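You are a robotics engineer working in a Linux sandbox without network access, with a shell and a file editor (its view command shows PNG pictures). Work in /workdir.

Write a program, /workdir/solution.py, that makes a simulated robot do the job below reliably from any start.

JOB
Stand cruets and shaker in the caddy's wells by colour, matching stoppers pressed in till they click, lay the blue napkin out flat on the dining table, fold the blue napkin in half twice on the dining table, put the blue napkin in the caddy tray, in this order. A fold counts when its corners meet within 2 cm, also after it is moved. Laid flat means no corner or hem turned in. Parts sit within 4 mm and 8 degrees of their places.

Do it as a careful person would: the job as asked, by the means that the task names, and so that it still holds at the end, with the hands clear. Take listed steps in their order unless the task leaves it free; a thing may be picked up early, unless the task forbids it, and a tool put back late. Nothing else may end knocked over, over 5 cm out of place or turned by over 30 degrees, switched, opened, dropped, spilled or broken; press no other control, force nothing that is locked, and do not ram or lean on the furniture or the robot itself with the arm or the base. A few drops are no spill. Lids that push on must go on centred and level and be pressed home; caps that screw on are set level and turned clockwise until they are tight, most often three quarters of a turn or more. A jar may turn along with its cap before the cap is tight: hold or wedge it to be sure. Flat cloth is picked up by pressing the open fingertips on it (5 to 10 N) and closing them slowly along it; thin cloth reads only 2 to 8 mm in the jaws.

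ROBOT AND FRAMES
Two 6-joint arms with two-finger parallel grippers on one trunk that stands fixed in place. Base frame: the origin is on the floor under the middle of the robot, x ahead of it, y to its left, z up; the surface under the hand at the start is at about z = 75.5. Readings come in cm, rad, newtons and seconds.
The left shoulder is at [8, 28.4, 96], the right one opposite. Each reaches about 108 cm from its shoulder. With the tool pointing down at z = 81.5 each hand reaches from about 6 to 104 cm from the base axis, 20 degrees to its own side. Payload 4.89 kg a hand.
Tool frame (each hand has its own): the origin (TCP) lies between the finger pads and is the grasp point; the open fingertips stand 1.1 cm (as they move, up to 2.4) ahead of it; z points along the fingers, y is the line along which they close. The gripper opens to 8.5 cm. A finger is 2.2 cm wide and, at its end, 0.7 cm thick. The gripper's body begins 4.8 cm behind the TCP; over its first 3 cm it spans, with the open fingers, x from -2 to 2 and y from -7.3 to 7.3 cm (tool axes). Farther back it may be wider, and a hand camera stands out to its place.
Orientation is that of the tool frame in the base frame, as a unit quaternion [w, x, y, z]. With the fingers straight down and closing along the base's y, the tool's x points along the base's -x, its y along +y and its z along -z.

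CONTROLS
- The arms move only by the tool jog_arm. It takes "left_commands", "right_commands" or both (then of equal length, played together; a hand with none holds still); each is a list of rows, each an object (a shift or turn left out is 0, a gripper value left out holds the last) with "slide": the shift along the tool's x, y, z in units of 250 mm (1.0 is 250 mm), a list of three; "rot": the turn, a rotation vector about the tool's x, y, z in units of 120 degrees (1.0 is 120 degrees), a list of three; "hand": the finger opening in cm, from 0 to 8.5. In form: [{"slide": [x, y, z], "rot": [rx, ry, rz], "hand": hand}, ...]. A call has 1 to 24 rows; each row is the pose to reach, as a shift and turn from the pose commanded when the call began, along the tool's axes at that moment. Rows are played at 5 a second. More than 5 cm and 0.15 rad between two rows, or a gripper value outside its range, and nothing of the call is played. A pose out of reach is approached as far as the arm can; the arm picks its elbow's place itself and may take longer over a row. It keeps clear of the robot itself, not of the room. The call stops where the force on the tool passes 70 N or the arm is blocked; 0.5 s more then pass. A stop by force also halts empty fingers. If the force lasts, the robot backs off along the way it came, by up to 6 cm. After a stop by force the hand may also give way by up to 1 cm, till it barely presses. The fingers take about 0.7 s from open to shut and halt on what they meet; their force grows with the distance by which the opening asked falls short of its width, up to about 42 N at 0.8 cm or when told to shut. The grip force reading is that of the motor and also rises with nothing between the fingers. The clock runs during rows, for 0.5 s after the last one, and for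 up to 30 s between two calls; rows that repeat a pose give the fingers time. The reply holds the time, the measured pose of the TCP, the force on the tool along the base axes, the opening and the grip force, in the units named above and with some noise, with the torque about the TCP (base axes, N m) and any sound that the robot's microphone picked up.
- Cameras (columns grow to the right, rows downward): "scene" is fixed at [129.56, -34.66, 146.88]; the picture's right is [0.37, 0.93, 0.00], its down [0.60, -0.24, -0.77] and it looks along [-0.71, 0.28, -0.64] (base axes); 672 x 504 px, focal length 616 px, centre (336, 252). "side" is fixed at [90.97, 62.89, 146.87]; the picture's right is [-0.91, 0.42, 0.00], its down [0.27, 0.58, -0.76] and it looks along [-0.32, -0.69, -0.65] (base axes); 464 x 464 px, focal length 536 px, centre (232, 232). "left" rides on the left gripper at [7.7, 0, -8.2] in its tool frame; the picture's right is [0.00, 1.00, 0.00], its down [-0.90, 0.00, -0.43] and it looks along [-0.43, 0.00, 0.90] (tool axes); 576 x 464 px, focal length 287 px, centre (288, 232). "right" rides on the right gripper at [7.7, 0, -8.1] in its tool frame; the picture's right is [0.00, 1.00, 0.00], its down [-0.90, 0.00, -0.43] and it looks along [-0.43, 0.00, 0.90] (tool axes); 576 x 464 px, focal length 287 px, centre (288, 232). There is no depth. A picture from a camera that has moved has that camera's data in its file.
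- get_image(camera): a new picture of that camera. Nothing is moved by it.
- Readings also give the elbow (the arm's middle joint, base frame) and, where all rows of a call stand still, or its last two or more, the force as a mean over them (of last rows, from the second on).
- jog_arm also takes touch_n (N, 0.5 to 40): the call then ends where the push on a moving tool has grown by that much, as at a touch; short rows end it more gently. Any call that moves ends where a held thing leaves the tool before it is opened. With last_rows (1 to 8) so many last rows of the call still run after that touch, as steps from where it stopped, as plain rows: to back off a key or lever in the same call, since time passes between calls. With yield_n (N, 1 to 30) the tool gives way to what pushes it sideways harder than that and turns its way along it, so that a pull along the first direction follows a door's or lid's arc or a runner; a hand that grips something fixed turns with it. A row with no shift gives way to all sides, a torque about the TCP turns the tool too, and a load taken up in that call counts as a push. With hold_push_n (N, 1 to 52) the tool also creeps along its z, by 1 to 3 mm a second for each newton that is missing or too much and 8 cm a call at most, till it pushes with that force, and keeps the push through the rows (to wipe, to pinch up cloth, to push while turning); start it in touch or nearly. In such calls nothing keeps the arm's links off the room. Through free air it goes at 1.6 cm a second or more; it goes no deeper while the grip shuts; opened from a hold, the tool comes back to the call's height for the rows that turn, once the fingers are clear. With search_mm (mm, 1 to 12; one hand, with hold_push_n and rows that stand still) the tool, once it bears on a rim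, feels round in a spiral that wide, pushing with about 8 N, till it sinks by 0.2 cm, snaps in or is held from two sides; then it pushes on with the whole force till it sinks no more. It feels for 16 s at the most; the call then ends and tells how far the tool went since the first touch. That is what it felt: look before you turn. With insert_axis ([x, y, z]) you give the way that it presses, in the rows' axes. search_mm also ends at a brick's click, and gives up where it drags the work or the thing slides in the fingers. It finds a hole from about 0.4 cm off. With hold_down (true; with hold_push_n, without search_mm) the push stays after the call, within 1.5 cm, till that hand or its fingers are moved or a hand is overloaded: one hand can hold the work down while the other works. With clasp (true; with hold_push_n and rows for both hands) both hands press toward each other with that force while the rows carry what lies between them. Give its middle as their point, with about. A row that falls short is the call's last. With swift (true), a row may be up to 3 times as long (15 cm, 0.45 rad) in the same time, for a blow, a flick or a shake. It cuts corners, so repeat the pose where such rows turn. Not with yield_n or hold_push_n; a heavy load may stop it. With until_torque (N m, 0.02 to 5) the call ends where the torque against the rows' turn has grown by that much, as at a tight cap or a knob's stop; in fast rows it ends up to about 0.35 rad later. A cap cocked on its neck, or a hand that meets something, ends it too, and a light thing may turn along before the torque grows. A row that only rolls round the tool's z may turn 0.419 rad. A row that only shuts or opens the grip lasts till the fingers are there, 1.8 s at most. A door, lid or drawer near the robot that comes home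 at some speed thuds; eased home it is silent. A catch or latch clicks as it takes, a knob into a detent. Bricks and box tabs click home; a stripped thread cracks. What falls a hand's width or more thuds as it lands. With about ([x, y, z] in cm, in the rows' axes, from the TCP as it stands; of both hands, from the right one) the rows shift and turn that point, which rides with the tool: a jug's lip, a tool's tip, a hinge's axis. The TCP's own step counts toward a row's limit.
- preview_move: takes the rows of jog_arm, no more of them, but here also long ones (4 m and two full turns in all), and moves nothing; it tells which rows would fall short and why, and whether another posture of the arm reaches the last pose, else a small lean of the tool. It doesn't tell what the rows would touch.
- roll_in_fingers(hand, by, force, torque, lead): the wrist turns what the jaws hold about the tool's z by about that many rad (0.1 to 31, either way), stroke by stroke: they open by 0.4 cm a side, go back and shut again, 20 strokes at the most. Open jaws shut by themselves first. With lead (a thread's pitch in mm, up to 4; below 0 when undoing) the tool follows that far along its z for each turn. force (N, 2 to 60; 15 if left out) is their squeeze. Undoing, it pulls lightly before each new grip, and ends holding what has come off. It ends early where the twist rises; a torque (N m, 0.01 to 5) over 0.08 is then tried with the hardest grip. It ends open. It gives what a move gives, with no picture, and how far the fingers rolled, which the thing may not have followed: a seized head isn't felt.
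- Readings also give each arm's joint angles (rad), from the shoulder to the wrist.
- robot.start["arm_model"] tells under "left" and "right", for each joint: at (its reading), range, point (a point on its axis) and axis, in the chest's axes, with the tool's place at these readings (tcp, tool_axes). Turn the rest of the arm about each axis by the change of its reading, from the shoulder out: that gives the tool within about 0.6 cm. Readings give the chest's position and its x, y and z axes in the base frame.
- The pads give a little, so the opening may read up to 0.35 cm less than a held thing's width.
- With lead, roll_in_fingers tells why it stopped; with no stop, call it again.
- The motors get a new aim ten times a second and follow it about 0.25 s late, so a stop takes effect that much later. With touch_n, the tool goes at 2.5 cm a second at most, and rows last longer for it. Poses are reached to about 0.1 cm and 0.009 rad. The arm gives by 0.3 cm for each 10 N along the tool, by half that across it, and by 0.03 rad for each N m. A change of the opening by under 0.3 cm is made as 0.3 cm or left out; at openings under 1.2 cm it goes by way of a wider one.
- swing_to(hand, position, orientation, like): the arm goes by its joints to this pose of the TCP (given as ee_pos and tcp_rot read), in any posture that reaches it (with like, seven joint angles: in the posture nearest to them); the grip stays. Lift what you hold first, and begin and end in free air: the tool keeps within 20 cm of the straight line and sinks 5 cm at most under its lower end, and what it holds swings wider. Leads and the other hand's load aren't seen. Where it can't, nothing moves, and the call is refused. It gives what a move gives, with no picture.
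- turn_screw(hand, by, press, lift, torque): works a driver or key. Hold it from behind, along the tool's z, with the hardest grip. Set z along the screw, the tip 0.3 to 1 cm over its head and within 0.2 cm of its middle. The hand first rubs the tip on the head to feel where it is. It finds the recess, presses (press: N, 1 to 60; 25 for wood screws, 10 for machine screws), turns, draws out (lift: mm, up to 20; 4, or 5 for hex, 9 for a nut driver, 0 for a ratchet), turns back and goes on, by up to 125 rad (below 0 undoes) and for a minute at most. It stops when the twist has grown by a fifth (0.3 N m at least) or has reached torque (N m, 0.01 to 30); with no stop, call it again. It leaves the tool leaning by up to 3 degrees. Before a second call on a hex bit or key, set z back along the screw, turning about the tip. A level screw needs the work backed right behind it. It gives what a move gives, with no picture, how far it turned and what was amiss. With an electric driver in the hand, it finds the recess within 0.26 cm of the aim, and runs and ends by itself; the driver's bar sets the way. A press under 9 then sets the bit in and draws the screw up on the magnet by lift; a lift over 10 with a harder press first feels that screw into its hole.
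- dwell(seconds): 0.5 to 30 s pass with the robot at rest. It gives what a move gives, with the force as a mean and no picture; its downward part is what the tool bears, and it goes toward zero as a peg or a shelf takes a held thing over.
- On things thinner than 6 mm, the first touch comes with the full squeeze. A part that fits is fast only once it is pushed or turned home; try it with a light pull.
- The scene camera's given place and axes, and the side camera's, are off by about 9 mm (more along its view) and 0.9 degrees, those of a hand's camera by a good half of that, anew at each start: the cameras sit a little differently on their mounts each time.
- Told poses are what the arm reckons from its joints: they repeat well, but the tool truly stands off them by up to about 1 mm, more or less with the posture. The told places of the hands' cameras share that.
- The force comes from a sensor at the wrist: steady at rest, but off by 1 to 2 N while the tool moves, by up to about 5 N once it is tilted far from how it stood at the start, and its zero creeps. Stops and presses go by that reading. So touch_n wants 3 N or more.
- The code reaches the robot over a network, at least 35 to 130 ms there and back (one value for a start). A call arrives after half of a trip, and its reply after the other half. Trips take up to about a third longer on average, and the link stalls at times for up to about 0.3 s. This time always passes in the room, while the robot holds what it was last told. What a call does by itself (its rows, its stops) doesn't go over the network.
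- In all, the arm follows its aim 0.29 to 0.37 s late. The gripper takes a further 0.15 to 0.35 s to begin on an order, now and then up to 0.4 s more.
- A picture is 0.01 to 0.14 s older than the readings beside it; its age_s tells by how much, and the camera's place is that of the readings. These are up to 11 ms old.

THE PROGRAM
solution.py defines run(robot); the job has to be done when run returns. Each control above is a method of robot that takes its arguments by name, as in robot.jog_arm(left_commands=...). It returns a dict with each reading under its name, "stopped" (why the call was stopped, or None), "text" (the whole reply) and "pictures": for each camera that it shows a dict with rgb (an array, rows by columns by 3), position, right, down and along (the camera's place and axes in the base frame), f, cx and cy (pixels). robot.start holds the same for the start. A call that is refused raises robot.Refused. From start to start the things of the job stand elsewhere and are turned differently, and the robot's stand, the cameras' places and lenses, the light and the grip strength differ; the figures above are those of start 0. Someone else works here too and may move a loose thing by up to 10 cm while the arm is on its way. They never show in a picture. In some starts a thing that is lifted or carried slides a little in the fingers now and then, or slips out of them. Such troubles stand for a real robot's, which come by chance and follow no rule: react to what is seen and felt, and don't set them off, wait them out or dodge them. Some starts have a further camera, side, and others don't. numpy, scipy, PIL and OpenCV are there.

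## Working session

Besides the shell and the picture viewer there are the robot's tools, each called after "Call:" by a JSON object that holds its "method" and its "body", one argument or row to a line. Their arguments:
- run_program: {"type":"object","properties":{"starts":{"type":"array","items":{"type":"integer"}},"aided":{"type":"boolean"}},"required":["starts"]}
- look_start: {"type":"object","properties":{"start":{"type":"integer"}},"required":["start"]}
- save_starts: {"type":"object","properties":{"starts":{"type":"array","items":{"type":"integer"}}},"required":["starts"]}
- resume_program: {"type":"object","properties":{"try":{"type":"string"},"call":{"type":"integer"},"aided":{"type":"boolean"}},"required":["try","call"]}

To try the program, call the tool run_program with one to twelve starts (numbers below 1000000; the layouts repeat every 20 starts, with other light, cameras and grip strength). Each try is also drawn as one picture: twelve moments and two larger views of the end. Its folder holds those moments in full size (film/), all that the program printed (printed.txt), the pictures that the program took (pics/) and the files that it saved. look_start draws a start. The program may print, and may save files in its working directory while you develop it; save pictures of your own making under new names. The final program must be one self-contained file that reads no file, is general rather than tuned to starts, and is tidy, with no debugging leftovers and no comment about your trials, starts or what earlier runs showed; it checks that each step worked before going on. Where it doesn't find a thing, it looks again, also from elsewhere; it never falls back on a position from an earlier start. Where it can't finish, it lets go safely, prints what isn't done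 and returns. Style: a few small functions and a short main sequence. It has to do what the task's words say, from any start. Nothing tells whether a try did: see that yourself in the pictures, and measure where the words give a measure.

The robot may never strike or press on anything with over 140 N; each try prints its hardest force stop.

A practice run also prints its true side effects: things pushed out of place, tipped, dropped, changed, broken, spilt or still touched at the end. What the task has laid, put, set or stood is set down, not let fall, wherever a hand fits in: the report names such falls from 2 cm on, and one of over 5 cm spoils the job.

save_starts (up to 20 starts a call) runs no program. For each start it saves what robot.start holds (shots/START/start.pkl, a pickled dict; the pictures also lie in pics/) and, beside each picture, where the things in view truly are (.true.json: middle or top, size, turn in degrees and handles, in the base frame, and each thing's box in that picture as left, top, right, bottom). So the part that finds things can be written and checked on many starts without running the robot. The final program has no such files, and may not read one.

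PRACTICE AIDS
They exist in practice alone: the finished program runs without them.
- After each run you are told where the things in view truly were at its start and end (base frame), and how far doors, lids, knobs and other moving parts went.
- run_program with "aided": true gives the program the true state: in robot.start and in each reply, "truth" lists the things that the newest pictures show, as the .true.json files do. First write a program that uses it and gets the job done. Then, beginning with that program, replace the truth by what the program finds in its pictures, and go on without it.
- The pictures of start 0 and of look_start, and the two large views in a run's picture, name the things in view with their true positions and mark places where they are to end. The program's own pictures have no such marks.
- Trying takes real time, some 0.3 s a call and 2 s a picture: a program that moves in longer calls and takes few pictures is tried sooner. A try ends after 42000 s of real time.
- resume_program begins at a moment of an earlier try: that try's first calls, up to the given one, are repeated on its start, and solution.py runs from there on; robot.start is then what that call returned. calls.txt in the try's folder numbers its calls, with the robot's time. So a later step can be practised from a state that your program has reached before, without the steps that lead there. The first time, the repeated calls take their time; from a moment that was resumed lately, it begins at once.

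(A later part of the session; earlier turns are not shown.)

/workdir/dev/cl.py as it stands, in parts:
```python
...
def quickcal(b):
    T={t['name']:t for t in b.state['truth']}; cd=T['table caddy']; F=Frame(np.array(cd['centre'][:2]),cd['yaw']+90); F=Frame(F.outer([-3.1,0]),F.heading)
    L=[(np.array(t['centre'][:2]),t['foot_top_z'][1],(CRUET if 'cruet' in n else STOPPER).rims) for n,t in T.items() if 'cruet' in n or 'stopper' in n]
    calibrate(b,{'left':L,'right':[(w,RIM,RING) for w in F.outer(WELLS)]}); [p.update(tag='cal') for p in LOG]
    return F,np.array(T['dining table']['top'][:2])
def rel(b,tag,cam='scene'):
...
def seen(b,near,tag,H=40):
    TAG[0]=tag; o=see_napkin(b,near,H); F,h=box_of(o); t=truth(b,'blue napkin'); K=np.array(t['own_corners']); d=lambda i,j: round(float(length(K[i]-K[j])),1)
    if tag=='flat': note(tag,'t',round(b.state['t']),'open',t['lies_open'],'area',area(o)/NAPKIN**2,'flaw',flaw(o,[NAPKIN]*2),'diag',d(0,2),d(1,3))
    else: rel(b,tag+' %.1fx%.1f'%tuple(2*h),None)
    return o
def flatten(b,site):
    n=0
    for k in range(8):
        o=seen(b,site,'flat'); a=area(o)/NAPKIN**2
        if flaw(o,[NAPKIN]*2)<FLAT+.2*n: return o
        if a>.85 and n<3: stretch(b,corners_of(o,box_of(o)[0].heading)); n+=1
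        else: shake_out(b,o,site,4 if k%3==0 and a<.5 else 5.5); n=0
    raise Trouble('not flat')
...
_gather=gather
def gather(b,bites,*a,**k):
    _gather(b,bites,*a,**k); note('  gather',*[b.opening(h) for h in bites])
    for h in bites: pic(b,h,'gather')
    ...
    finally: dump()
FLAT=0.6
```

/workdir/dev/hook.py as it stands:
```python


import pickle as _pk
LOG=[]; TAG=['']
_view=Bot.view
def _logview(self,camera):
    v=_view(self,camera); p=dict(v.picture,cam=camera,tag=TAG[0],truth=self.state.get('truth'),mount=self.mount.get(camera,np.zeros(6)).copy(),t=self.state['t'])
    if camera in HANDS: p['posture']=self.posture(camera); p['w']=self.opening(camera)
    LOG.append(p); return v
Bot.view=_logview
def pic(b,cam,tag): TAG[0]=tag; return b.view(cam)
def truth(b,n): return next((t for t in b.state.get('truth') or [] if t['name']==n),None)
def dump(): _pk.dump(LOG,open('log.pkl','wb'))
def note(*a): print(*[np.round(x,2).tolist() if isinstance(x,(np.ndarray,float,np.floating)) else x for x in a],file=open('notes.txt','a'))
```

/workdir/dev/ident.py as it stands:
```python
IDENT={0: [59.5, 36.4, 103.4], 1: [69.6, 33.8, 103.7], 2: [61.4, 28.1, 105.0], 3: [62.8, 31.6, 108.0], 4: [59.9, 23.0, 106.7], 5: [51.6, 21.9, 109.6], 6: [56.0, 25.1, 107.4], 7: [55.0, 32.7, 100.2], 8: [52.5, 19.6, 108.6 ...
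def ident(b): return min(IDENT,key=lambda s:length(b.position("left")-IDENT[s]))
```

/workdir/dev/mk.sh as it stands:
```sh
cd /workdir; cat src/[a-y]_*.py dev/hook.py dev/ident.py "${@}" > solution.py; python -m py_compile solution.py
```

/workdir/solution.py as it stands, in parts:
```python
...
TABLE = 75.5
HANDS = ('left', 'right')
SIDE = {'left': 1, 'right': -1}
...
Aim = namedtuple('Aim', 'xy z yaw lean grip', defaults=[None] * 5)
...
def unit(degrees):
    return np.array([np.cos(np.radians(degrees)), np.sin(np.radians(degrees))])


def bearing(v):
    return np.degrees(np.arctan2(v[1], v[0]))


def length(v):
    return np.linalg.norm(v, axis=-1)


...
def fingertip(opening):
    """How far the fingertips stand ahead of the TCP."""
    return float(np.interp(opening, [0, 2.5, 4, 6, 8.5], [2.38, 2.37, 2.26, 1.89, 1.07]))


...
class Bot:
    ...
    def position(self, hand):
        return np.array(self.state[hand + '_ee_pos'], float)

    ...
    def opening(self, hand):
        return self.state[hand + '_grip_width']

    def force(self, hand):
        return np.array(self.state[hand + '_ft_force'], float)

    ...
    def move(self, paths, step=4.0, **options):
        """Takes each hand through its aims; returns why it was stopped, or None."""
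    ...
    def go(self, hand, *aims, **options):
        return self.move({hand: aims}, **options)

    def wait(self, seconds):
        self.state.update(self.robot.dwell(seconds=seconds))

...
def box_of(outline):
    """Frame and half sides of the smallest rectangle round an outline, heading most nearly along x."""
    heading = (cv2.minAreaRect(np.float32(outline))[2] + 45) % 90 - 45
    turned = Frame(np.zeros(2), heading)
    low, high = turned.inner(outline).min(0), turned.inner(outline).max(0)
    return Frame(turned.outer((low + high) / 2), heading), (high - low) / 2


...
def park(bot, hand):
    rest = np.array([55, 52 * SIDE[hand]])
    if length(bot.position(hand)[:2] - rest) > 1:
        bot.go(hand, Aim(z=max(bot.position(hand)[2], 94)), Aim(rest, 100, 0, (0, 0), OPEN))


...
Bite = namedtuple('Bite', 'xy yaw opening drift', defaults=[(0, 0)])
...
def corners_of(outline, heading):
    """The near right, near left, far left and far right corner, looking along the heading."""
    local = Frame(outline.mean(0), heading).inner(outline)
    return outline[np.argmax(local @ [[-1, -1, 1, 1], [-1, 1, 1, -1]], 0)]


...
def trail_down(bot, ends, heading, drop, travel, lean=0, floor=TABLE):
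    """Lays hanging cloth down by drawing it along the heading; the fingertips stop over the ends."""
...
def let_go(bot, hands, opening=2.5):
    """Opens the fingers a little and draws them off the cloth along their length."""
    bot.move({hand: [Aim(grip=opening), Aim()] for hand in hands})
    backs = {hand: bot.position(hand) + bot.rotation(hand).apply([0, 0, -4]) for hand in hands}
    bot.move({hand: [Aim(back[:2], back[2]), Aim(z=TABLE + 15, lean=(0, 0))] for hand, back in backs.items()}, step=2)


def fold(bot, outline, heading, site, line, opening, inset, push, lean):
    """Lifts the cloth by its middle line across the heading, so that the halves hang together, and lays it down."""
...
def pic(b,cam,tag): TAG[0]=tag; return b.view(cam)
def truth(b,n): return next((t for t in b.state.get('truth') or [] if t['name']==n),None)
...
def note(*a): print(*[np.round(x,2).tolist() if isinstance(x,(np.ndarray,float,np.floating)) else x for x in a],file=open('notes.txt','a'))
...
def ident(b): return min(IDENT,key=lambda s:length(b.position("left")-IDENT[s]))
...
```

Call:
{"method": "run_program", "body": {
  "starts": [0,2,8,9,15,18],
  "aided": true
}}

```text
start 0: the program ran to its end; ended at 206 s after 91 calls; force stops 0; side effects: none; picture: runs/028_start0/film.png
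truly, at the start (base frame, cm): table caddy middle [66.0, -36.0, 77.0], turned -90.0 degrees; soy cruet middle [63.3, 21.5, 80.0], turned -90.0 degrees; vinegar cruet middle [70.8, 30.5, 80.0], turned -90.0 degrees; chili cruet middle [70.8, 21.5, 80.0], turned -90.0 degrees; sesame shaker middle [63.3, 30.5, 79.2], turned -90.0 degrees; black stopper middle [55.8, 31.6, 77.0], turned -90.0 degrees; white stopper middle [55.8, 20.6, 77.0], turned -90.0 degrees; red stopper middle [55.8, 26.1, 77.0], turned -90.0 degrees; blue napkin middle [66.5, -2.9, 77.4], its own corners [[57.6, -9.1, 75.7], [60.0, -0.1, 75.6], [64.3, 11.3, 77.3], [77.2, -8.7, 75.6]], 33% lying open; dining table top [85.0, -5.0, 75.5], turned 90.0 degrees; caddy tray top [62.9, -36.0, 76.1], turned -90.0 degrees; yellow drying tray middle [62.8, 26.0, 76.0], turned -90.0 degrees
truly, at the end (base frame, cm): table caddy middle [66.0, -36.0, 77.0], turned -90.0 degrees; soy cruet middle [63.3, 21.5, 80.0], turned -90.0 degrees; vinegar cruet middle [70.8, 30.5, 80.0], turned -90.0 degrees; chili cruet middle [70.8, 21.5, 80.0], turned -90.0 degrees; sesame shaker middle [63.3, 30.5, 79.2], turned -90.0 degrees; black stopper middle [55.8, 31.6, 77.0], turned -90.0 degrees; white stopper middle [55.8, 20.6, 77.0], turned -90.0 degrees; red stopper middle [55.8, 26.1, 77.0], turned -90.0 degrees; blue napkin middle [61.7, -3.0, 77.0], its own corners [[65.2, -8.0, 75.6], [69.6, -0.6, 75.6], [64.2, -10.9, 75.6], [65.3, -8.0, 76.2]], 21% lying open; dining table top [85.0, -5.0, 75.5], turned 90.0 degrees; caddy tray top [62.9, -36.0, 76.1], turned -90.0 degrees; yellow drying tray middle [62.8, 26.0, 76.0], turned -90.0 degrees

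start 2: the program ran to its end; ended at 215 s after 100 calls; force stops 0; side effects: none; picture: runs/028_start2/film.png
truly, at the start (base frame, cm): table caddy middle [76.0, -36.0, 77.0], turned -90.0 degrees; soy cruet middle [74.6, 22.7, 80.0], turned -91.0 degrees; vinegar cruet middle [82.2, 31.7, 80.0], turned -91.0 degrees; chili cruet middle [82.1, 22.7, 80.0], turned -91.0 degrees; sesame shaker middle [74.7, 31.7, 79.2], turned -91.0 degrees; black stopper middle [67.2, 32.8, 77.0], turned -91.0 degrees; white stopper middle [67.1, 21.8, 77.0], turned -91.0 degrees; red stopper middle [67.2, 27.3, 77.0], turned -91.0 degrees; blue napkin middle [76.5, -2.9, 77.4], its own corners [[67.6, -9.1, 75.7], [70.0, -0.1, 75.6], [74.3, 11.3, 77.3], [87.2, -8.7, 75.6]], 33% lying open; dining table top [95.0, -5.0, 75.5], turned 90.0 degrees; caddy tray top [72.9, -36.0, 76.1], turned -90.0 degrees; yellow drying tray middle [74.2, 27.2, 76.0], turned -91.0 degrees
truly, at the end (base frame, cm): table caddy middle [76.0, -36.0, 77.0], turned -90.0 degrees; soy cruet middle [74.6, 22.7, 80.0], turned -91.0 degrees; vinegar cruet middle [82.2, 31.7, 80.0], turned -91.0 degrees; chili cruet middle [82.1, 22.7, 80.0], turned -91.0 degrees; sesame shaker middle [74.7, 31.7, 79.2], turned -91.0 degrees; black stopper middle [67.2, 32.8, 77.0], turned -91.0 degrees; white stopper middle [67.1, 21.8, 77.0], turned -91.0 degrees; red stopper middle [67.2, 27.3, 77.0], turned -91.0 degrees; blue napkin middle [72.5, -3.2, 76.2], its own corners [[78.4, -10.8, 76.3], [65.6, -10.4, 75.6], [67.3, -11.1, 76.1], [80.5, -13.1, 75.8]], 28% lying open; dining table top [95.0, -5.0, 75.5], turned 90.0 degrees; caddy tray top [72.9, -36.0, 76.1], turned -90.0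 degrees; yellow drying tray middle [74.2, 27.2, 76.0], turned -91.0 degrees

start 8: the program ran to its end; ended at 232 s after 99 calls; force stops 0; side effects: none; picture: runs/028_start8/film.png
truly, at the start (base frame, cm): table caddy middle [76.0, -41.0, 77.0], turned -90.0 degrees; soy cruet middle [76.2, 16.9, 80.0], turned -94.0 degrees; vinegar cruet middle [84.3, 25.4, 80.0], turned -94.0 degrees; chili cruet middle [83.7, 16.4, 80.0], turned -94.0 degrees; sesame shaker middle [76.8, 25.9, 79.2], turned -94.0 degrees; black stopper middle [69.3, 27.3, 77.0], turned -94.0 degrees; white stopper middle [68.7, 16.4, 77.0], turned -94.0 degrees; red stopper middle [69.0, 21.9, 77.0], turned -94.0 degrees; blue napkin middle [76.5, -7.9, 77.4], its own corners [[67.6, -14.1, 75.7], [70.0, -5.1, 75.6], [74.3, 6.3, 77.3], [87.2, -13.7, 75.6]], 33% lying open; dining table top [95.0, -10.0, 75.5], turned 90.0 degrees; caddy tray top [72.9, -41.0, 76.1], turned -90.0 degrees; yellow drying tray middle [76.0, 21.4, 76.0], turned -94.0 degrees
truly, at the end (base frame, cm): table caddy middle [76.0, -41.0, 77.0], turned -90.0 degrees; soy cruet middle [76.2, 16.9, 80.0], turned -94.0 degrees; vinegar cruet middle [84.3, 25.4, 80.0], turned -94.0 degrees; chili cruet middle [83.7, 16.4, 80.0], turned -94.0 degrees; sesame shaker middle [76.8, 25.9, 79.2], turned -94.0 degrees; black stopper middle [69.3, 27.3, 77.0], turned -94.0 degrees; white stopper middle [68.7, 16.4, 77.0], turned -94.0 degrees; red stopper middle [69.0, 21.9, 77.0], turned -94.0 degrees; blue napkin middle [72.1, -8.6, 76.8], its own corners [[73.7, -10.6, 75.8], [77.7, -12.4, 75.6], [77.4, -15.9, 75.8], [71.8, -10.1, 75.6]], 22% lying open; dining table top [95.0, -10.0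, 75.5], turned 90.0 degrees; caddy tray top [72.9, -41.0, 76.1], turned -90.0 degrees; yellow drying tray middle [76.0, 21.4, 76.0], turned -94.0 degrees

start 9: the program ran to its end; ended at 383 s after 156 calls; force stops 0; side effects: none; picture: runs/028_start9/film.png
truly, at the start (base frame, cm): table caddy middle [64.9, -46.1, 77.0], turned -90.0 degrees; soy cruet middle [65.6, 12.5, 80.0], turned -87.0 degrees; vinegar cruet middle [72.7, 21.9, 80.0], turned -87.0 degrees; chili cruet middle [73.1, 12.9, 80.0], turned -87.0 degrees; sesame shaker middle [65.2, 21.5, 79.2], turned -87.0 degrees; black stopper middle [57.6, 22.1, 77.0], turned -87.0 degrees; white stopper middle [58.2, 11.1, 77.0], turned -87.0 degrees; red stopper middle [57.9, 16.6, 77.0], turned -87.0 degrees; blue napkin middle [66.5, -12.9, 77.4], its own corners [[57.6, -19.1, 75.7], [60.0, -10.1, 75.6], [64.3, 1.3, 77.3], [77.2, -18.7, 75.6]], 33% lying open; dining table top [85.0, -15.0, 75.5], turned 90.0 degrees; caddy tray top [61.8, -46.1, 76.1], turned -90.0 degrees; yellow drying tray middle [64.9, 17.0, 76.0], turned -87.0 degrees
truly, at the end (base frame, cm): table caddy middle [64.9, -46.1, 77.0], turned -90.0 degrees; soy cruet middle [65.6, 12.5, 80.0], turned -87.0 degrees; vinegar cruet middle [72.7, 21.9, 80.0], turned -87.0 degrees; chili cruet middle [73.1, 12.9, 80.0], turned -87.0 degrees; sesame shaker middle [65.2, 21.5, 79.2], turned -87.0 degrees; black stopper middle [57.6, 22.1, 77.0], turned -87.0 degrees; white stopper middle [58.2, 11.1, 77.0], turned -87.0 degrees; red stopper middle [57.9, 16.6, 77.0], turned -87.0 degrees; blue napkin middle [71.3, -15.3, 76.2], its own corners [[73.9, -23.8, 75.7], [60.4, -16.4, 75.6], [77.6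, -1.6, 75.6], [64.9, -14.7, 75.8]], 40% lying open; dining table top [85.0, -15.0, 75.5], turned 90.0 degrees; caddy tray top [61.8, -46.1, 76.1], turned -90.0 degrees; yellow drying tray middle [64.9, 17.0, 76.0], turned -87.0 degrees
TROUBLE not flat

start 15: the program ran to its end; ended at 288 s after 128 calls; force stops 0; side effects: none; picture: runs/028_start15/film.png
truly, at the start (base frame, cm): table caddy middle [65.0, -47.3, 77.0], turned -85.0 degrees; soy cruet middle [65.5, 12.3, 80.0], turned -93.0 degrees; vinegar cruet middle [73.3, 21.0, 80.0], turned -93.0 degrees; chili cruet middle [72.9, 12.0, 80.0], turned -93.0 degrees; sesame shaker middle [65.9, 21.3, 79.2], turned -93.0 degrees; black stopper middle [58.4, 22.6, 77.0], turned -93.0 degrees; white stopper middle [57.9, 11.7, 77.0], turned -93.0 degrees; red stopper middle [58.2, 17.2, 77.0], turned -93.0 degrees; blue napkin middle [66.5, -12.8, 77.4], its own corners [[57.6, -19.1, 75.7], [60.0, -10.1, 75.6], [64.3, 1.4, 77.3], [77.2, -18.6, 75.6]], 33% lying open; dining table top [85.0, -15.0, 75.5], turned 90.0 degrees; caddy tray top [61.9, -47.6, 76.1], turned -85.0 degrees; yellow drying tray middle [65.2, 16.8, 76.0], turned -93.0 degrees
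truly, at the end (base frame, cm): table caddy middle [65.0, -47.3, 77.0], turned -85.0 degrees; soy cruet middle [65.5, 12.3, 80.0], turned -93.0 degrees; vinegar cruet middle [73.3, 21.0, 80.0], turned -93.0 degrees; chili cruet middle [72.9, 12.0, 80.0], turned -93.0 degrees; sesame shaker middle [65.9, 21.3, 79.2], turned -93.0 degrees; black stopper middle [58.4, 22.6, 77.0], turned -93.0 degrees; white stopper middle [57.9, 11.7, 77.0], turned -93.0 degrees; red stopper middle [58.2, 17.2, 77.0], turned -93.0 degrees; blue napkin middle [62.8, -14.8, 75.7], its own corners [[54.1, -29.1, 75.6], [48.0, -1.6, 75.6], [76.8, 0.8, 75.6], [77.4, -28.1, 75.9]], 91% lying open; dining table top [85.0, -15.0, 75.5], turned 90.0 degrees; caddy tray top [61.9, -47.6, 76.1], turned -85.0 degrees; yellow drying tray middle [65.2, 16.8, 76.0], turned -93.0 degrees; sparkling water jug middle [118.0, 22.0, 82.0], turned 0.0 degrees
TROUBLE not flat

start 18: the program ran to its end; ended at 216 s after 100 calls; force stops 0; side effects: none; picture: runs/028_start18/film.png
truly, at the start (base frame, cm): table caddy middle [66.0, -26.0, 77.0], turned -90.0 degrees; soy cruet middle [65.1, 32.7, 80.0], turned -78.0 degrees; vinegar cruet middle [70.6, 43.0, 80.0], turned -78.0 degrees; chili cruet middle [72.5, 34.2, 80.0], turned -78.0 degrees; sesame shaker middle [63.3, 41.5, 79.2], turned -78.0 degrees; black stopper middle [55.7, 40.9, 77.0], turned -78.0 degrees; white stopper middle [58.0, 30.1, 77.0], turned -78.0 degrees; red stopper middle [56.9, 35.5, 77.0], turned -78.0 degrees; blue napkin middle [66.5, 7.1, 77.4], its own corners [[57.6, 0.9, 75.7], [60.0, 9.9, 75.6], [64.3, 21.3, 77.3], [77.2, 1.3, 75.6]], 33% lying open; dining table top [85.0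, 5.0, 75.5], turned 90.0 degrees; caddy tray top [62.9, -26.0, 76.1], turned -90.0 degrees; yellow drying tray middle [63.7, 37.0, 76.0], turned -78.0 degrees
truly, at the end (base frame, cm): table caddy middle [66.0, -26.0, 77.0], turned -90.0 degrees; soy cruet middle [65.1, 32.7, 80.0], turned -78.0 degrees; vinegar cruet middle [70.6, 43.0, 80.0], turned -78.0 degrees; chili cruet middle [72.5, 34.2, 80.0], turned -78.0 degrees; sesame shaker middle [63.3, 41.5, 79.2], turned -78.0 degrees; black stopper middle [55.7, 40.9, 77.0], turned -78.0 degrees; white stopper middle [58.0, 30.1, 77.0], turned -78.0 degrees; red stopper middle [56.9, 35.5, 77.0], turned -78.0 degrees; blue napkin middle [64.0, 3.2, 76.3], its own corners [[63.5, -6.1, 77.5], [66.1, -5.4, 76.7], [69.8, -5.3, 76.3], [67.8, 1.1, 76.9]], 27% lying open; dining table top [85.0, 5.0, 75.5], turned 90.0 degrees; caddy tray top [62.9, -26.0, 76.1], turned -90.0 degrees; yellow drying tray middle [63.7, 37.0, 76.0], turned -78.0 degrees
```

```bash
cd /workdir; for d in $(ls -d runs/028_*); do echo == $d; cut -c1-130 $d/notes.txt; done; cd dev; python sh.py 028 'flat#-1,half,quarter,moved#0,moved#1,moved#2' 200 17
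```

```text
== runs/028_start0
(4, 15, 'spine', 3.5, 4, 1, 15)
flat t 25 open 0.33 area 0.33 flaw 10.33 diag 21.5 19.2
  gather 0.17 0.25
flat t 75 open 0.95 area 0.94 flaw 1.31 diag 41.1 39.0
flat t 104 open 0.99 area 0.99 flaw 0.58 diag 42.1 41.1
  gather 0.31 0.2
  hang AD(0.2 0.6) BC(0.1 0.2) 0.2 0.2
  half 29.9x14.9 AD(0.0 0.7) BC(0.0 0.1) top 76.4
  gather 0.25 0.48
  hang A(-1.2 0.8) B(-1.2 11.4) C(1.5 -2.1) D(1.2 -0.8) MAX 13.9 0.25 0.2
  quarter 19.1x19.5 A(0.8 0.8) B(4.1 10.9) C(-1.1 -2.2) D(-0.8 -0.8) MAX 14.2 top 78.5
  gather 0.28
  pinch3 A(1.1 1.1) B(4.1 11.1) C(-1.8 -2.5) D(-1.1 -1.0) MAX 14.8 8.51 0.28
  hang3 A(-1.1 1.1) B(-0.9 7.9) C(5.6 -1.1) D(0.9 -1.1) MAX 14.5 8.51 0.17
  moved 14.2x16.9 A(-0.0 0.0) B(4.3 7.4) C(-1.0 -2.9) D(0.0 0.0) MAX 11.6 top 80.9
== runs/028_start15
(7, 15, 'spine', 4.5, 5, 1, 15)
flat t 24 open 0.33 area 0.33 flaw 10.28 diag 21.6 19.2
  gather 0.15 0.19
flat t 66 open 0.94 area 0.94 flaw 2.11 diag 36.8 39.2
flat t 97 open 0.93 area 0.93 flaw 1.72 diag 37.3 39.8
flat t 128 open 0.96 area 0.96 flaw 1.58 diag 37.7 40.6
flat t 158 open 0.99 area 0.99 flaw 1.59 diag 38.2 41.4
  gather 0.19 0.15
flat t 205 open 0.92 area 0.91 flaw 1.47 diag 36.6 39.4
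flat t 235 open 0.95 area 0.95 flaw 2.45 diag 37.6 40.6
flat t 265 open 0.93 area 0.92 flaw 2.2 diag 37.5 39.7
TROUBLE not flat
== runs/028_start18
(6, 20, 'corner', 7, 8, 1, 20)
flat t 24 open 0.33 area 0.33 flaw 10.31 diag 21.5 19.2
  gather 0.2 0.2
flat t 63 open 0.92 area 0.91 flaw 2.34 diag 39.5 38.8
flat t 91 open 0.94 area 0.95 flaw 1.62 diag 41.7 39.8
flat t 108 open 1.0 area 1.0 flaw 0.54 diag 41.7 41.2
  gather 0.2 0.2
  hang AD(0.4 0.7) BC(0.5 -0.1) 0.2 0.2
  half 15.0x30.2 AD(0.1 0.7) BC(0.4 -0.1) top 76.7
  gather 0.4 1.0
  hang A(-2.2 0.8) B(-1.0 0.6) C(1.0 -0.7) D(1.3 -3.5) MAX 6.0 0.24 1.0
  quarter 16.4x16.5 A(0.3 1.6) B(1.4 1.6) C(-0.4 -1.7) D(-0.9 -3.6) MAX 5.9 top 77.5
  gather 0.32
  pinch3 A(4.0 -0.1) B(1.4 1.6) C(-1.5 0.1) D(-1.9 -0.2) MAX 6.2 8.52 0.32
  hang3 A(-1.2 0.3) B(1.2 -2.3) C(2.7 -0.3) D(-1.8 0.4) MAX 5.9 8.52 0.32
  moved 16.7x17.9 A(-3.4 -0.8) B(-0.8 -0.1) C(2.9 0.0) D(0.9 6.4) MAX 8.4 top 79.1
== runs/028_start2
(5, 15, 'corner', 4.5, 7, 1, 15)
flat t 24 open 0.33 area 0.33 flaw 10.25 diag 21.5 19.2
  gather 0.16 0.19
flat t 66 open 0.93 area 0.93 flaw 1.55 diag 38.1 39.0
flat t 96 open 0.93 area 0.93 flaw 2.07 diag 42.2 39.3
flat t 114 open 1.0 area 1.01 flaw 0.46 diag 42.1 41.6
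STOP stopped in row 4 (left hand): the held thing left the tool; the comman
  gather 2.91 2.85
  hang A(-0.2 -16.3) B(-0.2 13.2) C(0.2 16.1) D(0.2 -13.2) MAX 41.4 2.91 2.85
  half 29.8x29.9 A(-12.8 -16.5) B(-15.4 13.0) C(12.8 16.3) D(16.4 -13.0) MAX 41.5 top 76.7
  gather 0.35 0.4
  hang AD(0.5 0.9) BC(2.0 1.9) 0.24 0.19
  quarter 15.2x30.3 AD(0.2 0.8) BC(1.5 0.8) top 76.5
  gather 0.24
  pinch3 AD(-0.3 0.2) BC(1.2 0.4) 8.51 0.24
  hang3 AD(2.7 0.6) BC(-0.2 -0.1) 8.51 0.24
  moved 20.0x18.7 A(5.6 0.1) B(-7.2 0.5) C(-5.5 -0.2) D(7.7 -2.2) MAX 15.1 top 79.1
== runs/028_start8
(6, 15, 'spine', 4.5, 4, 0, 15)
flat t 25 open 0.33 area 0.33 flaw 10.26 diag 21.5 19.2
  gather 0.19 0.19
flat t 72 open 0.87 area 0.88 flaw 2.35 diag 40.1 36.9
flat t 103 open 0.97 area 0.97 flaw 1.17 diag 41.7 40.3
flat t 122 open 1.0 area 0.99 flaw 0.69 diag 41.8 41.2
  gather 0.25 0.25
  hang AD(0.6 0.5) BC(0.4 0.2) 0.25 0.25
  half 15.1x30.0 AD(0.5 0.5) BC(0.5 0.2) top 76.3
  gather 0.84 0.31
  hang A(-3.2 1.4) B(-0.1 -0.3) C(0.1 0.0) D(0.4 0.0) MAX 3.9 0.81 0.31
  quarter 17.5x15.2 A(2.9 1.6) B(0.0 -0.1) C(-0.1 0.1) D(-0.7 -0.3) MAX 4.1 top 77.3
  gather 0.31
  pinch3 A(3.3 1.0) B(0.2 -0.2) C(-0.5 0.1) D(-0.2 -1.1) MAX 4.2 8.53 0.31
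  hang3 A(-2.2 1.1) B(1.2 0.1) C(3.0 -1.8) D(-1.2 -0.1) MAX 5.9 8.53 0.25
  moved 15.1x15.2 A(-1.9 0.9) B(2.1 -0.9) C(1.8 -4.4) D(-3.8 1.4) MAX 8.1 top 79.7
== runs/028_start9
(5, 20, 'corner', 6.5, 5, 0, 18)
flat t 24 open 0.33 area 0.33 flaw 10.33 diag 21.5 19.2
  gather 0.2 0.2
STOP stopped in row 18 (left hand): the held thing left the tool; the comma
flat t 68 open 0.33 area 0.33 flaw 14.82 diag 4.4 21.9
  gather 0.24
flat t 104 open 0.43 area 0.44 flaw 10.68 diag 1.4 23.1
  gather 0.37 0.24
flat t 154 open 0.61 area 0.61 flaw 8.08 diag 18.7 25.3
  gather 0.88 0.14
flat t 198 open 0.52 area 0.53 flaw 8.45 diag 3.1 23.0
  gather 0.48 0.44
flat t 244 open 0.6 area 0.62 flaw 5.52 diag 14.9 19.2
  gather 0.2 0.71
flat t 293 open 0.38 area 0.38 flaw 11.21 diag 18.5 3.3
  gather 0.44 0.48
flat t 343 open 0.39 area 0.39 flaw 10.75 diag 21.9 3.8
  gather 0.31 0.51
TROUBLE not flat
```

```bash
cd /workdir/dev; python sh.py 028_start0,028_start8,028_start18,028_start15 'flat#1,flat#-1,half,left:gather#-1,scene:hang#-1,quarter' 230 18
```

```text
(no output)
```

View /workdir/dev/m0.png

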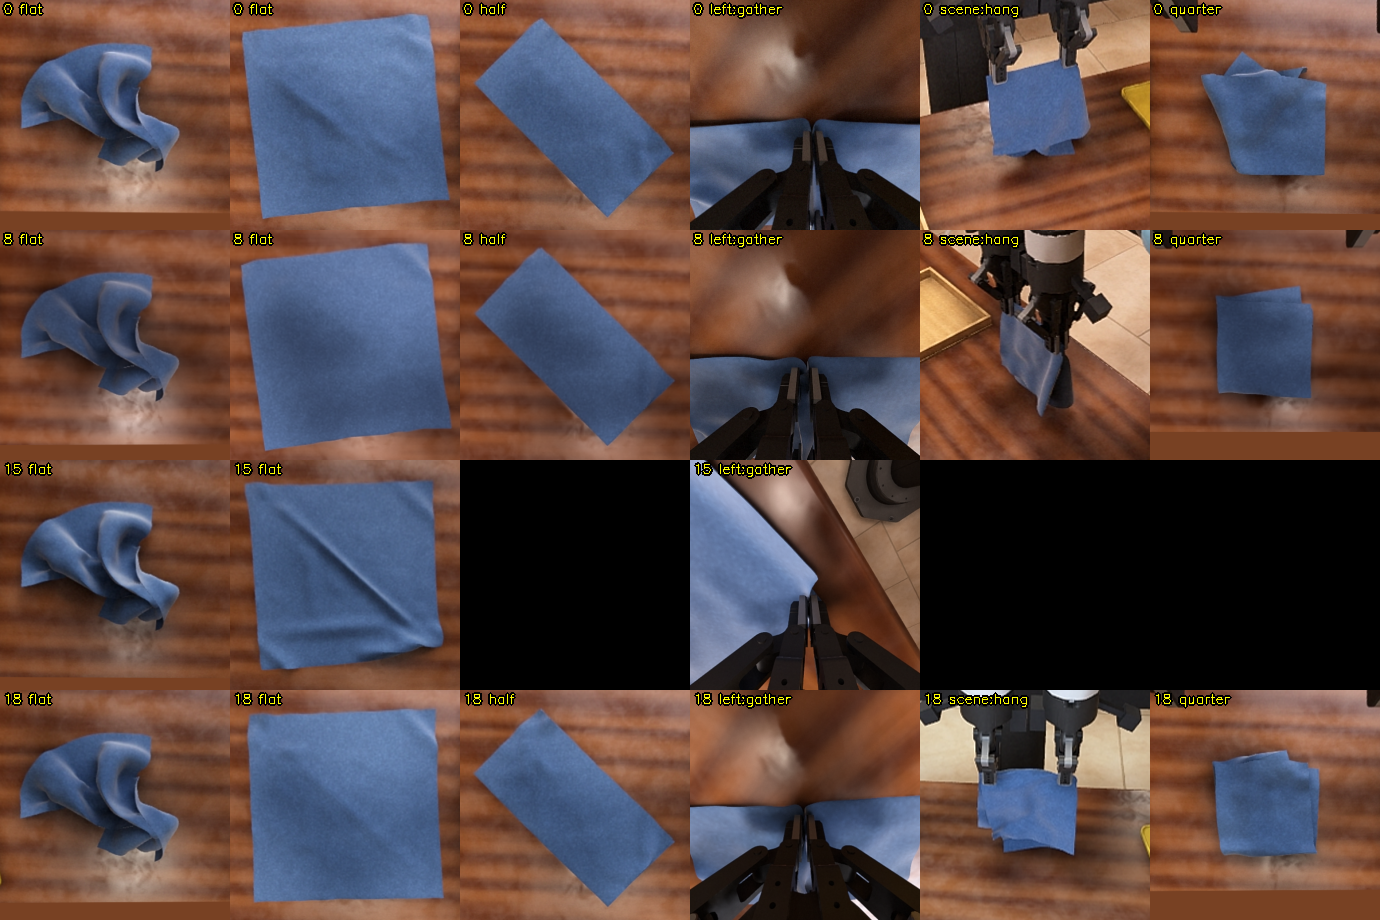

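```bash
cd /workdir; cat > dev/e36.py <<'E'
def KK(b): b.wait(.5); return np.array(truth(b,'blue napkin')['own_corners'])
def undo(b,bites,push=4):
    b.move({h:[Aim(q.xy+np.multiply(q.drift,1-g/q.opening),grip=g) for g in (0,*np.arange(1.3,q.opening,.7),*[q.opening]*3)] for h,q in bites.items()},hold_push_n=push)
    b.move({h:[Aim(z=TABLE+12)] for h in bites},step=2)
def rehang(b,site):
    o=seen(b,site,'half'); A,B,C,D=corners_of(o,box_of(o)[0].heading); v=unit(bearing(B-A)); u=unit(bearing(v)-90)
    gather(b,{h:Bite(p-SIDE[h]*2.2*v+1.3*u,bearing(v)-90-90*SIDE[h],4,2*u) for h,p in (('left',B),('right',A))},10)
    half=length(b.position('left')-b.position('right'))/2
    b.move({k:[Aim(z=TABLE+19),Aim(site+(0,SIDE[k]*half),yaw=-90*SIDE[k])] for k in HANDS},step=2); rel(b,'hang',None)
    trail_down(b,{k:site+(-6.5,SIDE[k]*half) for k in HANDS},180,13,19,30); let_go(b,HANDS); rel(b,'relaid',None)
def study(b,site,trials,sweep):
    for k,T in enumerate(trials):
        K=KK(b)[:,:2]; A,B,C,D=K; v=unit(bearing(B+C-A-D)); u=unit(bearing(v)-90); off=(k%3-1)*2.5*v
        if sweep: inner,N=T; W=inner+2; q=Bite(K.mean(0)+off+u*(W/2-inner),bearing(u)+90,W,-u*W/2)
        else: inset,W,N=T; q=Bite(K.mean(0)+off-u*inset,bearing(u),W)
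        _gather(b,{'right':q},N); w=b.opening('right'); d=(KK(b)[:,:2]-K)@v; z=b.position('right')[2]
        b.go('right',Aim(z=z+5),step=1); w2=b.opening('right'); d2=(KK(b)[:,:2]-K)@v
        if sweep: pic(b,'right','sweep')
        note('T',T,'top %.1f/%.1f low %.1f/%.1f'%(d[3],-d[2],d[0],-d[1]),'lifted top %.1f/%.1f low %.1f/%.1f'%(d2[3],-d2[2],d2[0],-d2[1]),w,w2)
        b.go('right',Aim(z=z+.2),step=1); undo(b,{'right':q}); rehang(b,site)
def nip(b,h,y,e,lean=42,W=7):
    d=np.array([np.sin(np.radians(lean)),-np.cos(np.radians(lean))]); P=np.array([e-.4,TABLE+.35])
    at=lambda back,g:(lambda p:Aim((p[0],y),p[1],-90*SIDE[h],(-lean,0),g))(P-(fingertip(g)+back)*d)
    b.go(h,at(12,W),at(4,W)); b.go(h,at(0,W),step=1); pic(b,h,'nip0')
    b.go(h,*[at(0,g) for g in (6,5,4,3,2,1.3,0,0)]); pic(b,h,'nip1'); note('nip',b.opening(h),b.force(h))
def planY(b,site,e,o,drape):
    A,B,C,D=corners_of(o,box_of(o)[0].heading); v=unit(bearing(B+C-A-D))
    gather(b,{h:Bite(p-SIDE[h]*2*v+(.25,0),bearing(v)-90-90*SIDE[h],4) for h,p in (('left',(B+C)/2),('right',(A+D)/2))},13)
    half=length(b.position('left')-b.position('right'))/2
    b.move({k:[Aim(z=TABLE+19),Aim(site+(0,SIDE[k]*half),yaw=-90*SIDE[k])] for k in HANDS},step=2); rel(b,'hang',None)
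    trail_down(b,{k:np.array([e+(10 if drape else 14.5),site[1]+SIDE[k]*half]) for k in HANDS},0,12.7,18.7,20); let_go(b,HANDS); note(KK(b)-[e,0,TABLE]); rel(b,'laid')
    if not drape:
        push=KK(b)[:,0].mean()-e+3
        b.move({k:[Aim((e+20,site[1]+SIDE[k]*8),TABLE+6,-90*SIDE[k],(0,0),0),Aim(z=TABLE+2.5)] for k in HANDS},step=2)
        sp=KK(b)[:,0].mean()+14.6+.7
        b.move({k:[Aim((sp-push,site[1]+SIDE[k]*8)),Aim(),Aim((sp-push+1,site[1]+SIDE[k]*8)),Aim(z=TABLE+10)] for k in HANDS},step=.7); note(KK(b)-[e,0,TABLE]); rel(b,'pushed')
    o=seen(b,np.array([e+5,site[1]]),'half'); F,hs=box_of(o); y=F.origin[1]; far=F.origin[0]+hs[0]
    nip(b,'left',y,e); note(KK(b)-[e,0,TABLE])
    gather(b,{'right':Bite(np.array([far-2,y]),180,4.5)},10); rel(b,'pinch2')
    p={h:b.position(h) for h in HANDS}
    b.move({h:[Aim(z=p[h][2]+16)] for h in HANDS},step=2); rel(b,'hang2'); pic(b,'left','hang2')
    course=((0,15),(.3,11),(.6,6.5),(.82,2.4),(.92,1.2),(1,.9))
    yy=lambda f:y+6.5+(f-1)*19
    paths={'left':[Aim((p['left'][0],yy(f)),p['left'][2]+h) for f,h in course],'right':[Aim((p['right'][0],yy(f)+1.2),TABLE+h+2.05,lean=(0,30)) for f,h in course]}
    b.move({h:q[:1] for h,q in paths.items()},step=2); b.move({h:q[1:] for h,q in paths.items()},step=1.8); rel(b,'down2')
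    let_go(b,['right']); let_go(b,['left'],1.3); note(KK(b)-[e,0,TABLE])
    o=seen(b,np.array([e+5,site[1]]),'quarter',30); park(b,'left')
    nip(b,'right',KK(b)[:,1].mean()+3,e); rel(b,'nip3')
    b.go('right',Aim(z=TABLE+24),Aim(site,lean=(0,0)),step=2); rel(b,'hang3'); b.go('right',Aim(yaw=135))
    trail_down(b,{'right':site+6*unit(225)},225,17,19,25); pic(b,'right','down3'); let_go(b,['right']); seen(b,site,'moved',30)
def job(b):
    s=ident(b); rng=np.random.default_rng(s)
    caddy,tb=quickcal(b); e=tb[0]-40; site=np.array([e+17.5,tb[1]+0.5])
    o=flatten(b,site)
    if s in(1,3): return planY(b,site,e,o,s==1)
    fold(b,o,box_of(o)[0].heading,site,90,4,2,13,30)
    T=[(i,W,N) for i in(2,6) for W in(6,8.5) for N in(3,6,10)] if s in(0,8) else [(i,N) for i in(2.5,3.5,5) for N in(5,10,18)]
    study(b,site,[T[i] for i in rng.permutation(len(T))],s not in(0,8))
E
for s in 0 1 3 18; do sh dev/mk.sh dev/cl.py dev/e36.py; sed -i 's/^FLAT=0.6/FLAT=99/' solution.py; python dev/mock.py $s; done; sh dev/mk.sh dev/cl.py dev/e36.py
```

```text
mock ok 341 calls
mock ok 83 calls
mock ok 90 calls
mock ok 272 calls
```

Call:
{"method": "run_program", "body": {
  "starts": [0,8,18,2,1,3],
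  "aided": true
}}

```text
start 0: the program ran to its end; ended at 626 s after 267 calls; force stops 1, the hardest at 73 N; side effects: none; picture: runs/029_start0/film.png
truly, at the start (base frame, cm): table caddy middle [66.0, -36.0, 77.0], turned -90.0 degrees; soy cruet middle [63.3, 21.5, 80.0], turned -90.0 degrees; vinegar cruet middle [70.8, 30.5, 80.0], turned -90.0 degrees; chili cruet middle [70.8, 21.5, 80.0], turned -90.0 degrees; sesame shaker middle [63.3, 30.5, 79.2], turned -90.0 degrees; black stopper middle [55.8, 31.6, 77.0], turned -90.0 degrees; white stopper middle [55.8, 20.6, 77.0], turned -90.0 degrees; red stopper middle [55.8, 26.1, 77.0], turned -90.0 degrees; blue napkin middle [66.5, -2.9, 77.4], its own corners [[57.6, -9.1, 75.7], [60.0, -0.1, 75.6], [64.3, 11.3, 77.3], [77.2, -8.7, 75.6]], 33% lying open; dining table top [85.0, -5.0, 75.5], turned 90.0 degrees; caddy tray top [62.9, -36.0, 76.1], turned -90.0 degrees; yellow drying tray middle [62.8, 26.0, 76.0], turned -90.0 degrees
truly, at the end (base frame, cm): table caddy middle [66.0, -36.0, 77.0], turned -90.0 degrees; soy cruet middle [63.3, 21.5, 80.0], turned -90.0 degrees; vinegar cruet middle [70.8, 30.5, 80.0], turned -90.0 degrees; chili cruet middle [70.8, 21.5, 80.0], turned -90.0 degrees; sesame shaker middle [63.3, 30.5, 79.2], turned -90.0 degrees; black stopper middle [55.8, 31.6, 77.0], turned -90.0 degrees; white stopper middle [55.8, 20.6, 77.0], turned -90.0 degrees; red stopper middle [55.8, 26.1, 77.0], turned -90.0 degrees; blue napkin middle [61.6, -4.6, 76.6], its own corners [[68.9, -16.1, 75.8], [63.5, 6.5, 75.8], [63.0, 8.7, 75.6], [60.5, -15.3, 75.8]], 37% lying open; dining table top [85.0, -5.0, 75.5], turned 90.0 degrees; caddy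 tray top [62.9, -36.0, 76.1], turned -90.0 degrees; yellow drying tray middle [62.8, 26.0, 76.0], turned -90.0 degrees
TROUBLE an arm did not get to where it was sent

start 8: the program ran to its end; ended at 282 s after 123 calls; force stops 0; side effects: none; picture: runs/029_start8/film.png
truly, at the start (base frame, cm): table caddy middle [76.0, -41.0, 77.0], turned -90.0 degrees; soy cruet middle [76.2, 16.9, 80.0], turned -94.0 degrees; vinegar cruet middle [84.3, 25.4, 80.0], turned -94.0 degrees; chili cruet middle [83.7, 16.4, 80.0], turned -94.0 degrees; sesame shaker middle [76.8, 25.9, 79.2], turned -94.0 degrees; black stopper middle [69.3, 27.3, 77.0], turned -94.0 degrees; white stopper middle [68.7, 16.4, 77.0], turned -94.0 degrees; red stopper middle [69.0, 21.9, 77.0], turned -94.0 degrees; blue napkin middle [76.5, -7.9, 77.4], its own corners [[67.6, -14.1, 75.7], [70.0, -5.1, 75.6], [74.3, 6.3, 77.3], [87.2, -13.7, 75.6]], 33% lying open; dining table top [95.0, -10.0, 75.5], turned 90.0 degrees; caddy tray top [72.9, -41.0, 76.1], turned -90.0 degrees; yellow drying tray middle [76.0, 21.4, 76.0], turned -94.0 degrees
truly, at the end (base frame, cm): table caddy middle [76.0, -41.0, 77.0], turned -90.0 degrees; soy cruet middle [76.2, 16.9, 80.0], turned -94.0 degrees; vinegar cruet middle [84.3, 25.4, 80.0], turned -94.0 degrees; chili cruet middle [83.7, 16.4, 80.0], turned -94.0 degrees; sesame shaker middle [76.8, 25.9, 79.2], turned -94.0 degrees; black stopper middle [69.3, 27.3, 77.0], turned -94.0 degrees; white stopper middle [68.7, 16.4, 77.0], turned -94.0 degrees; red stopper middle [69.0, 21.9, 77.0], turned -94.0 degrees; blue napkin middle [71.2, -9.0, 76.2], its own corners [[76.9, -22.8, 75.6], [75.5, 1.6, 75.6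], [75.2, 4.6, 75.6], [74.2, -22.1, 75.8]], 39% lying open; dining table top [95.0, -10.0, 75.5], turned 90.0 degrees; caddy tray top [72.9, -41.0, 76.1], turned -90.0 degrees; yellow drying tray middle [76.0, 21.4, 76.0], turned -94.0 degrees
TROUBLE an arm did not get to where it was sent

start 18: the program ran to its end; ended at 589 s after 293 calls; force stops 0; side effects: none; picture: runs/029_start18/film.png
truly, at the start (base frame, cm): table caddy middle [66.0, -26.0, 77.0], turned -90.0 degrees; soy cruet middle [65.1, 32.7, 80.0], turned -78.0 degrees; vinegar cruet middle [70.6, 43.0, 80.0], turned -78.0 degrees; chili cruet middle [72.5, 34.2, 80.0], turned -78.0 degrees; sesame shaker middle [63.3, 41.5, 79.2], turned -78.0 degrees; black stopper middle [55.7, 40.9, 77.0], turned -78.0 degrees; white stopper middle [58.0, 30.1, 77.0], turned -78.0 degrees; red stopper middle [56.9, 35.5, 77.0], turned -78.0 degrees; blue napkin middle [66.5, 7.1, 77.4], its own corners [[57.6, 0.9, 75.7], [60.0, 9.9, 75.6], [64.3, 21.3, 77.3], [77.2, 1.3, 75.6]], 33% lying open; dining table top [85.0, 5.0, 75.5], turned 90.0 degrees; caddy tray top [62.9, -26.0, 76.1], turned -90.0 degrees; yellow drying tray middle [63.7, 37.0, 76.0], turned -78.0 degrees
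truly, at the end (base frame, cm): table caddy middle [66.0, -26.0, 77.0], turned -90.0 degrees; soy cruet middle [65.1, 32.7, 80.0], turned -78.0 degrees; vinegar cruet middle [70.6, 43.0, 80.0], turned -78.0 degrees; chili cruet middle [72.5, 34.2, 80.0], turned -78.0 degrees; sesame shaker middle [63.3, 41.5, 79.2], turned -78.0 degrees; black stopper middle [55.7, 40.9, 77.0], turned -78.0 degrees; white stopper middle [58.0, 30.1, 77.0], turned -78.0 degrees; red stopper middle [56.9, 35.5, 77.0], turned -78.0 degrees; blue napkin middle [60.1, 5.3, 76.0], its own corners [[65.7, -9.2, 75.6], [68.2, 20.0, 75.6], [66.0, 18.6, 76.1], [63.1, -8.7, 75.7]], 46% lying open; dining table top [85.0, 5.0, 75.5], turned 90.0 degrees; caddy tray top [62.9, -26.0, 76.1], turned -90.0 degrees; yellow drying tray middle [63.7, 37.0, 76.0], turned -78.0 degrees

start 2: the program ran to its end; ended at 584 s after 285 calls; force stops 0; side effects: none; picture: runs/029_start2/film.png
truly, at the start (base frame, cm): table caddy middle [76.0, -36.0, 77.0], turned -90.0 degrees; soy cruet middle [74.6, 22.7, 80.0], turned -91.0 degrees; vinegar cruet middle [82.2, 31.7, 80.0], turned -91.0 degrees; chili cruet middle [82.1, 22.7, 80.0], turned -91.0 degrees; sesame shaker middle [74.7, 31.7, 79.2], turned -91.0 degrees; black stopper middle [67.2, 32.8, 77.0], turned -91.0 degrees; white stopper middle [67.1, 21.8, 77.0], turned -91.0 degrees; red stopper middle [67.2, 27.3, 77.0], turned -91.0 degrees; blue napkin middle [76.5, -2.9, 77.4], its own corners [[67.6, -9.1, 75.7], [70.0, -0.1, 75.6], [74.3, 11.3, 77.3], [87.2, -8.7, 75.6]], 33% lying open; dining table top [95.0, -5.0, 75.5], turned 90.0 degrees; caddy tray top [72.9, -36.0, 76.1], turned -90.0 degrees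; yellow drying tray middle [74.2, 27.2, 76.0], turned -91.0 degrees
truly, at the end (base frame, cm): table caddy middle [76.0, -36.0, 77.0], turned -90.0 degrees; soy cruet middle [74.6, 22.7, 80.0], turned -91.0 degrees; vinegar cruet middle [82.2, 31.7, 80.0], turned -91.0 degrees; chili cruet middle [82.1, 22.7, 80.0], turned -91.0 degrees; sesame shaker middle [74.7, 31.7, 79.2], turned -91.0 degrees; black stopper middle [67.2, 32.8, 77.0], turned -91.0 degrees; white stopper middle [67.1, 21.8, 77.0], turned -91.0 degrees; red stopper middle [67.2, 27.3, 77.0], turned -91.0 degrees; blue napkin middle [70.5, -4.8, 76.0], its own corners [[81.5, -18.8, 75.6], [78.6, 10.4, 76.6], [73.5, 8.6, 75.7], [69.2, -13.6, 75.7]], 56% lying open; dining table top [95.0, -5.0, 75.5], turned 90.0 degrees; caddy tray top [72.9, -36.0, 76.1], turned -90.0 degrees; yellow drying tray middle [74.2, 27.2, 76.0], turned -91.0 degrees

start 1: the program ran to its end; ended at 185 s after 87 calls; force stops 0; side effects: none; picture: runs/029_start1/film.png
truly, at the start (base frame, cm): table caddy middle [66.2, -32.2, 77.0], turned -87.0 degrees; soy cruet middle [66.9, 27.5, 80.0], turned -94.0 degrees; vinegar cruet middle [75.1, 35.9, 80.0], turned -94.0 degrees; chili cruet middle [74.4, 26.9, 80.0], turned -94.0 degrees; sesame shaker middle [67.6, 36.5, 79.2], turned -94.0 degrees; black stopper middle [60.2, 38.0, 77.0], turned -94.0 degrees; white stopper middle [59.4, 27.0, 77.0], turned -94.0 degrees; red stopper middle [59.8, 32.5, 77.0], turned -94.0 degrees; blue napkin middle [66.5, 2.1, 77.4], its own corners [[57.6, -4.1, 75.7], [60.0, 4.9, 75.6], [64.3, 16.3, 77.3], [77.2, -3.7, 75.6]], 33% lying open; dining table top [85.0, 0.0, 75.5], turned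 90.0 degrees; caddy tray top [63.1, -32.3, 76.1], turned -87.0 degrees; yellow drying tray middle [66.8, 32.0, 76.0], turned -94.0 degrees
truly, at the end (base frame, cm): table caddy middle [66.2, -32.2, 77.0], turned -87.0 degrees; soy cruet middle [66.9, 27.5, 80.0], turned -94.0 degrees; vinegar cruet middle [75.1, 35.9, 80.0], turned -94.0 degrees; chili cruet middle [74.4, 26.9, 80.0], turned -94.0 degrees; sesame shaker middle [67.6, 36.5, 79.2], turned -94.0 degrees; black stopper middle [60.2, 38.0, 77.0], turned -94.0 degrees; white stopper middle [59.4, 27.0, 77.0], turned -94.0 degrees; red stopper middle [59.8, 32.5, 77.0], turned -94.0 degrees; blue napkin middle [66.7, 11.8, 76.4], its own corners [[71.2, 8.5, 75.8], [51.7, 15.2, 75.7], [75.1, 6.0, 76.5], [69.0, 12.9, 75.6]], 40% lying open; dining table top [85.0, 0.0, 75.5], turned 90.0 degrees; caddy tray top [63.1, -32.3, 76.1], turned -87.0 degrees; yellow drying tray middle [66.8, 32.0, 76.0], turned -94.0 degrees
TROUBLE an arm did not get to where it was sent

start 3: the program ran to its end; ended at 270 s after 127 calls; force stops 0; side effects: none; picture: runs/029_start3/film.png
truly, at the start (base frame, cm): table caddy middle [65.7, -36.7, 77.0], turned -91.0 degrees; soy cruet middle [63.9, 22.6, 80.0], turned -102.0 degrees; vinegar cruet middle [73.2, 29.8, 80.0], turned -102.0 degrees; chili cruet middle [71.3, 21.0, 80.0], turned -102.0 degrees; sesame shaker middle [65.8, 31.4, 79.2], turned -102.0 degrees; black stopper middle [58.7, 34.0, 77.0], turned -102.0 degrees; white stopper middle [56.4, 23.2, 77.0], turned -102.0 degrees; red stopper middle [57.6, 28.6, 77.0], turned -102.0 degrees; blue napkin middle [66.5, -2.9, 77.4], its own corners [[57.6, -9.1, 75.7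], [60.0, -0.1, 75.6], [64.3, 11.3, 77.3], [77.2, -8.7, 75.6]], 33% lying open; dining table top [85.0, -5.0, 75.5], turned 90.0 degrees; caddy tray top [62.6, -36.6, 76.1], turned -91.0 degrees; yellow drying tray middle [64.4, 27.1, 76.0], turned -102.0 degrees
truly, at the end (base frame, cm): table caddy middle [65.7, -36.7, 77.0], turned -91.0 degrees; soy cruet middle [63.9, 22.6, 80.0], turned -102.0 degrees; vinegar cruet middle [73.2, 29.8, 80.0], turned -102.0 degrees; chili cruet middle [71.3, 21.0, 80.0], turned -102.0 degrees; sesame shaker middle [65.8, 31.4, 79.2], turned -102.0 degrees; black stopper middle [58.7, 34.0, 77.0], turned -102.0 degrees; white stopper middle [56.4, 23.2, 77.0], turned -102.0 degrees; red stopper middle [57.6, 28.6, 77.0], turned -102.0 degrees; blue napkin middle [55.8, -7.0, 76.2], its own corners [[49.5, -15.4, 75.6], [55.9, -7.8, 75.6], [58.3, -10.8, 75.6], [54.0, -17.8, 75.6]], 29% lying open; dining table top [85.0, -5.0, 75.5], turned 90.0 degrees; caddy tray top [62.6, -36.6, 76.1], turned -91.0 degrees; yellow drying tray middle [64.4, 27.1, 76.0], turned -102.0 degrees
```

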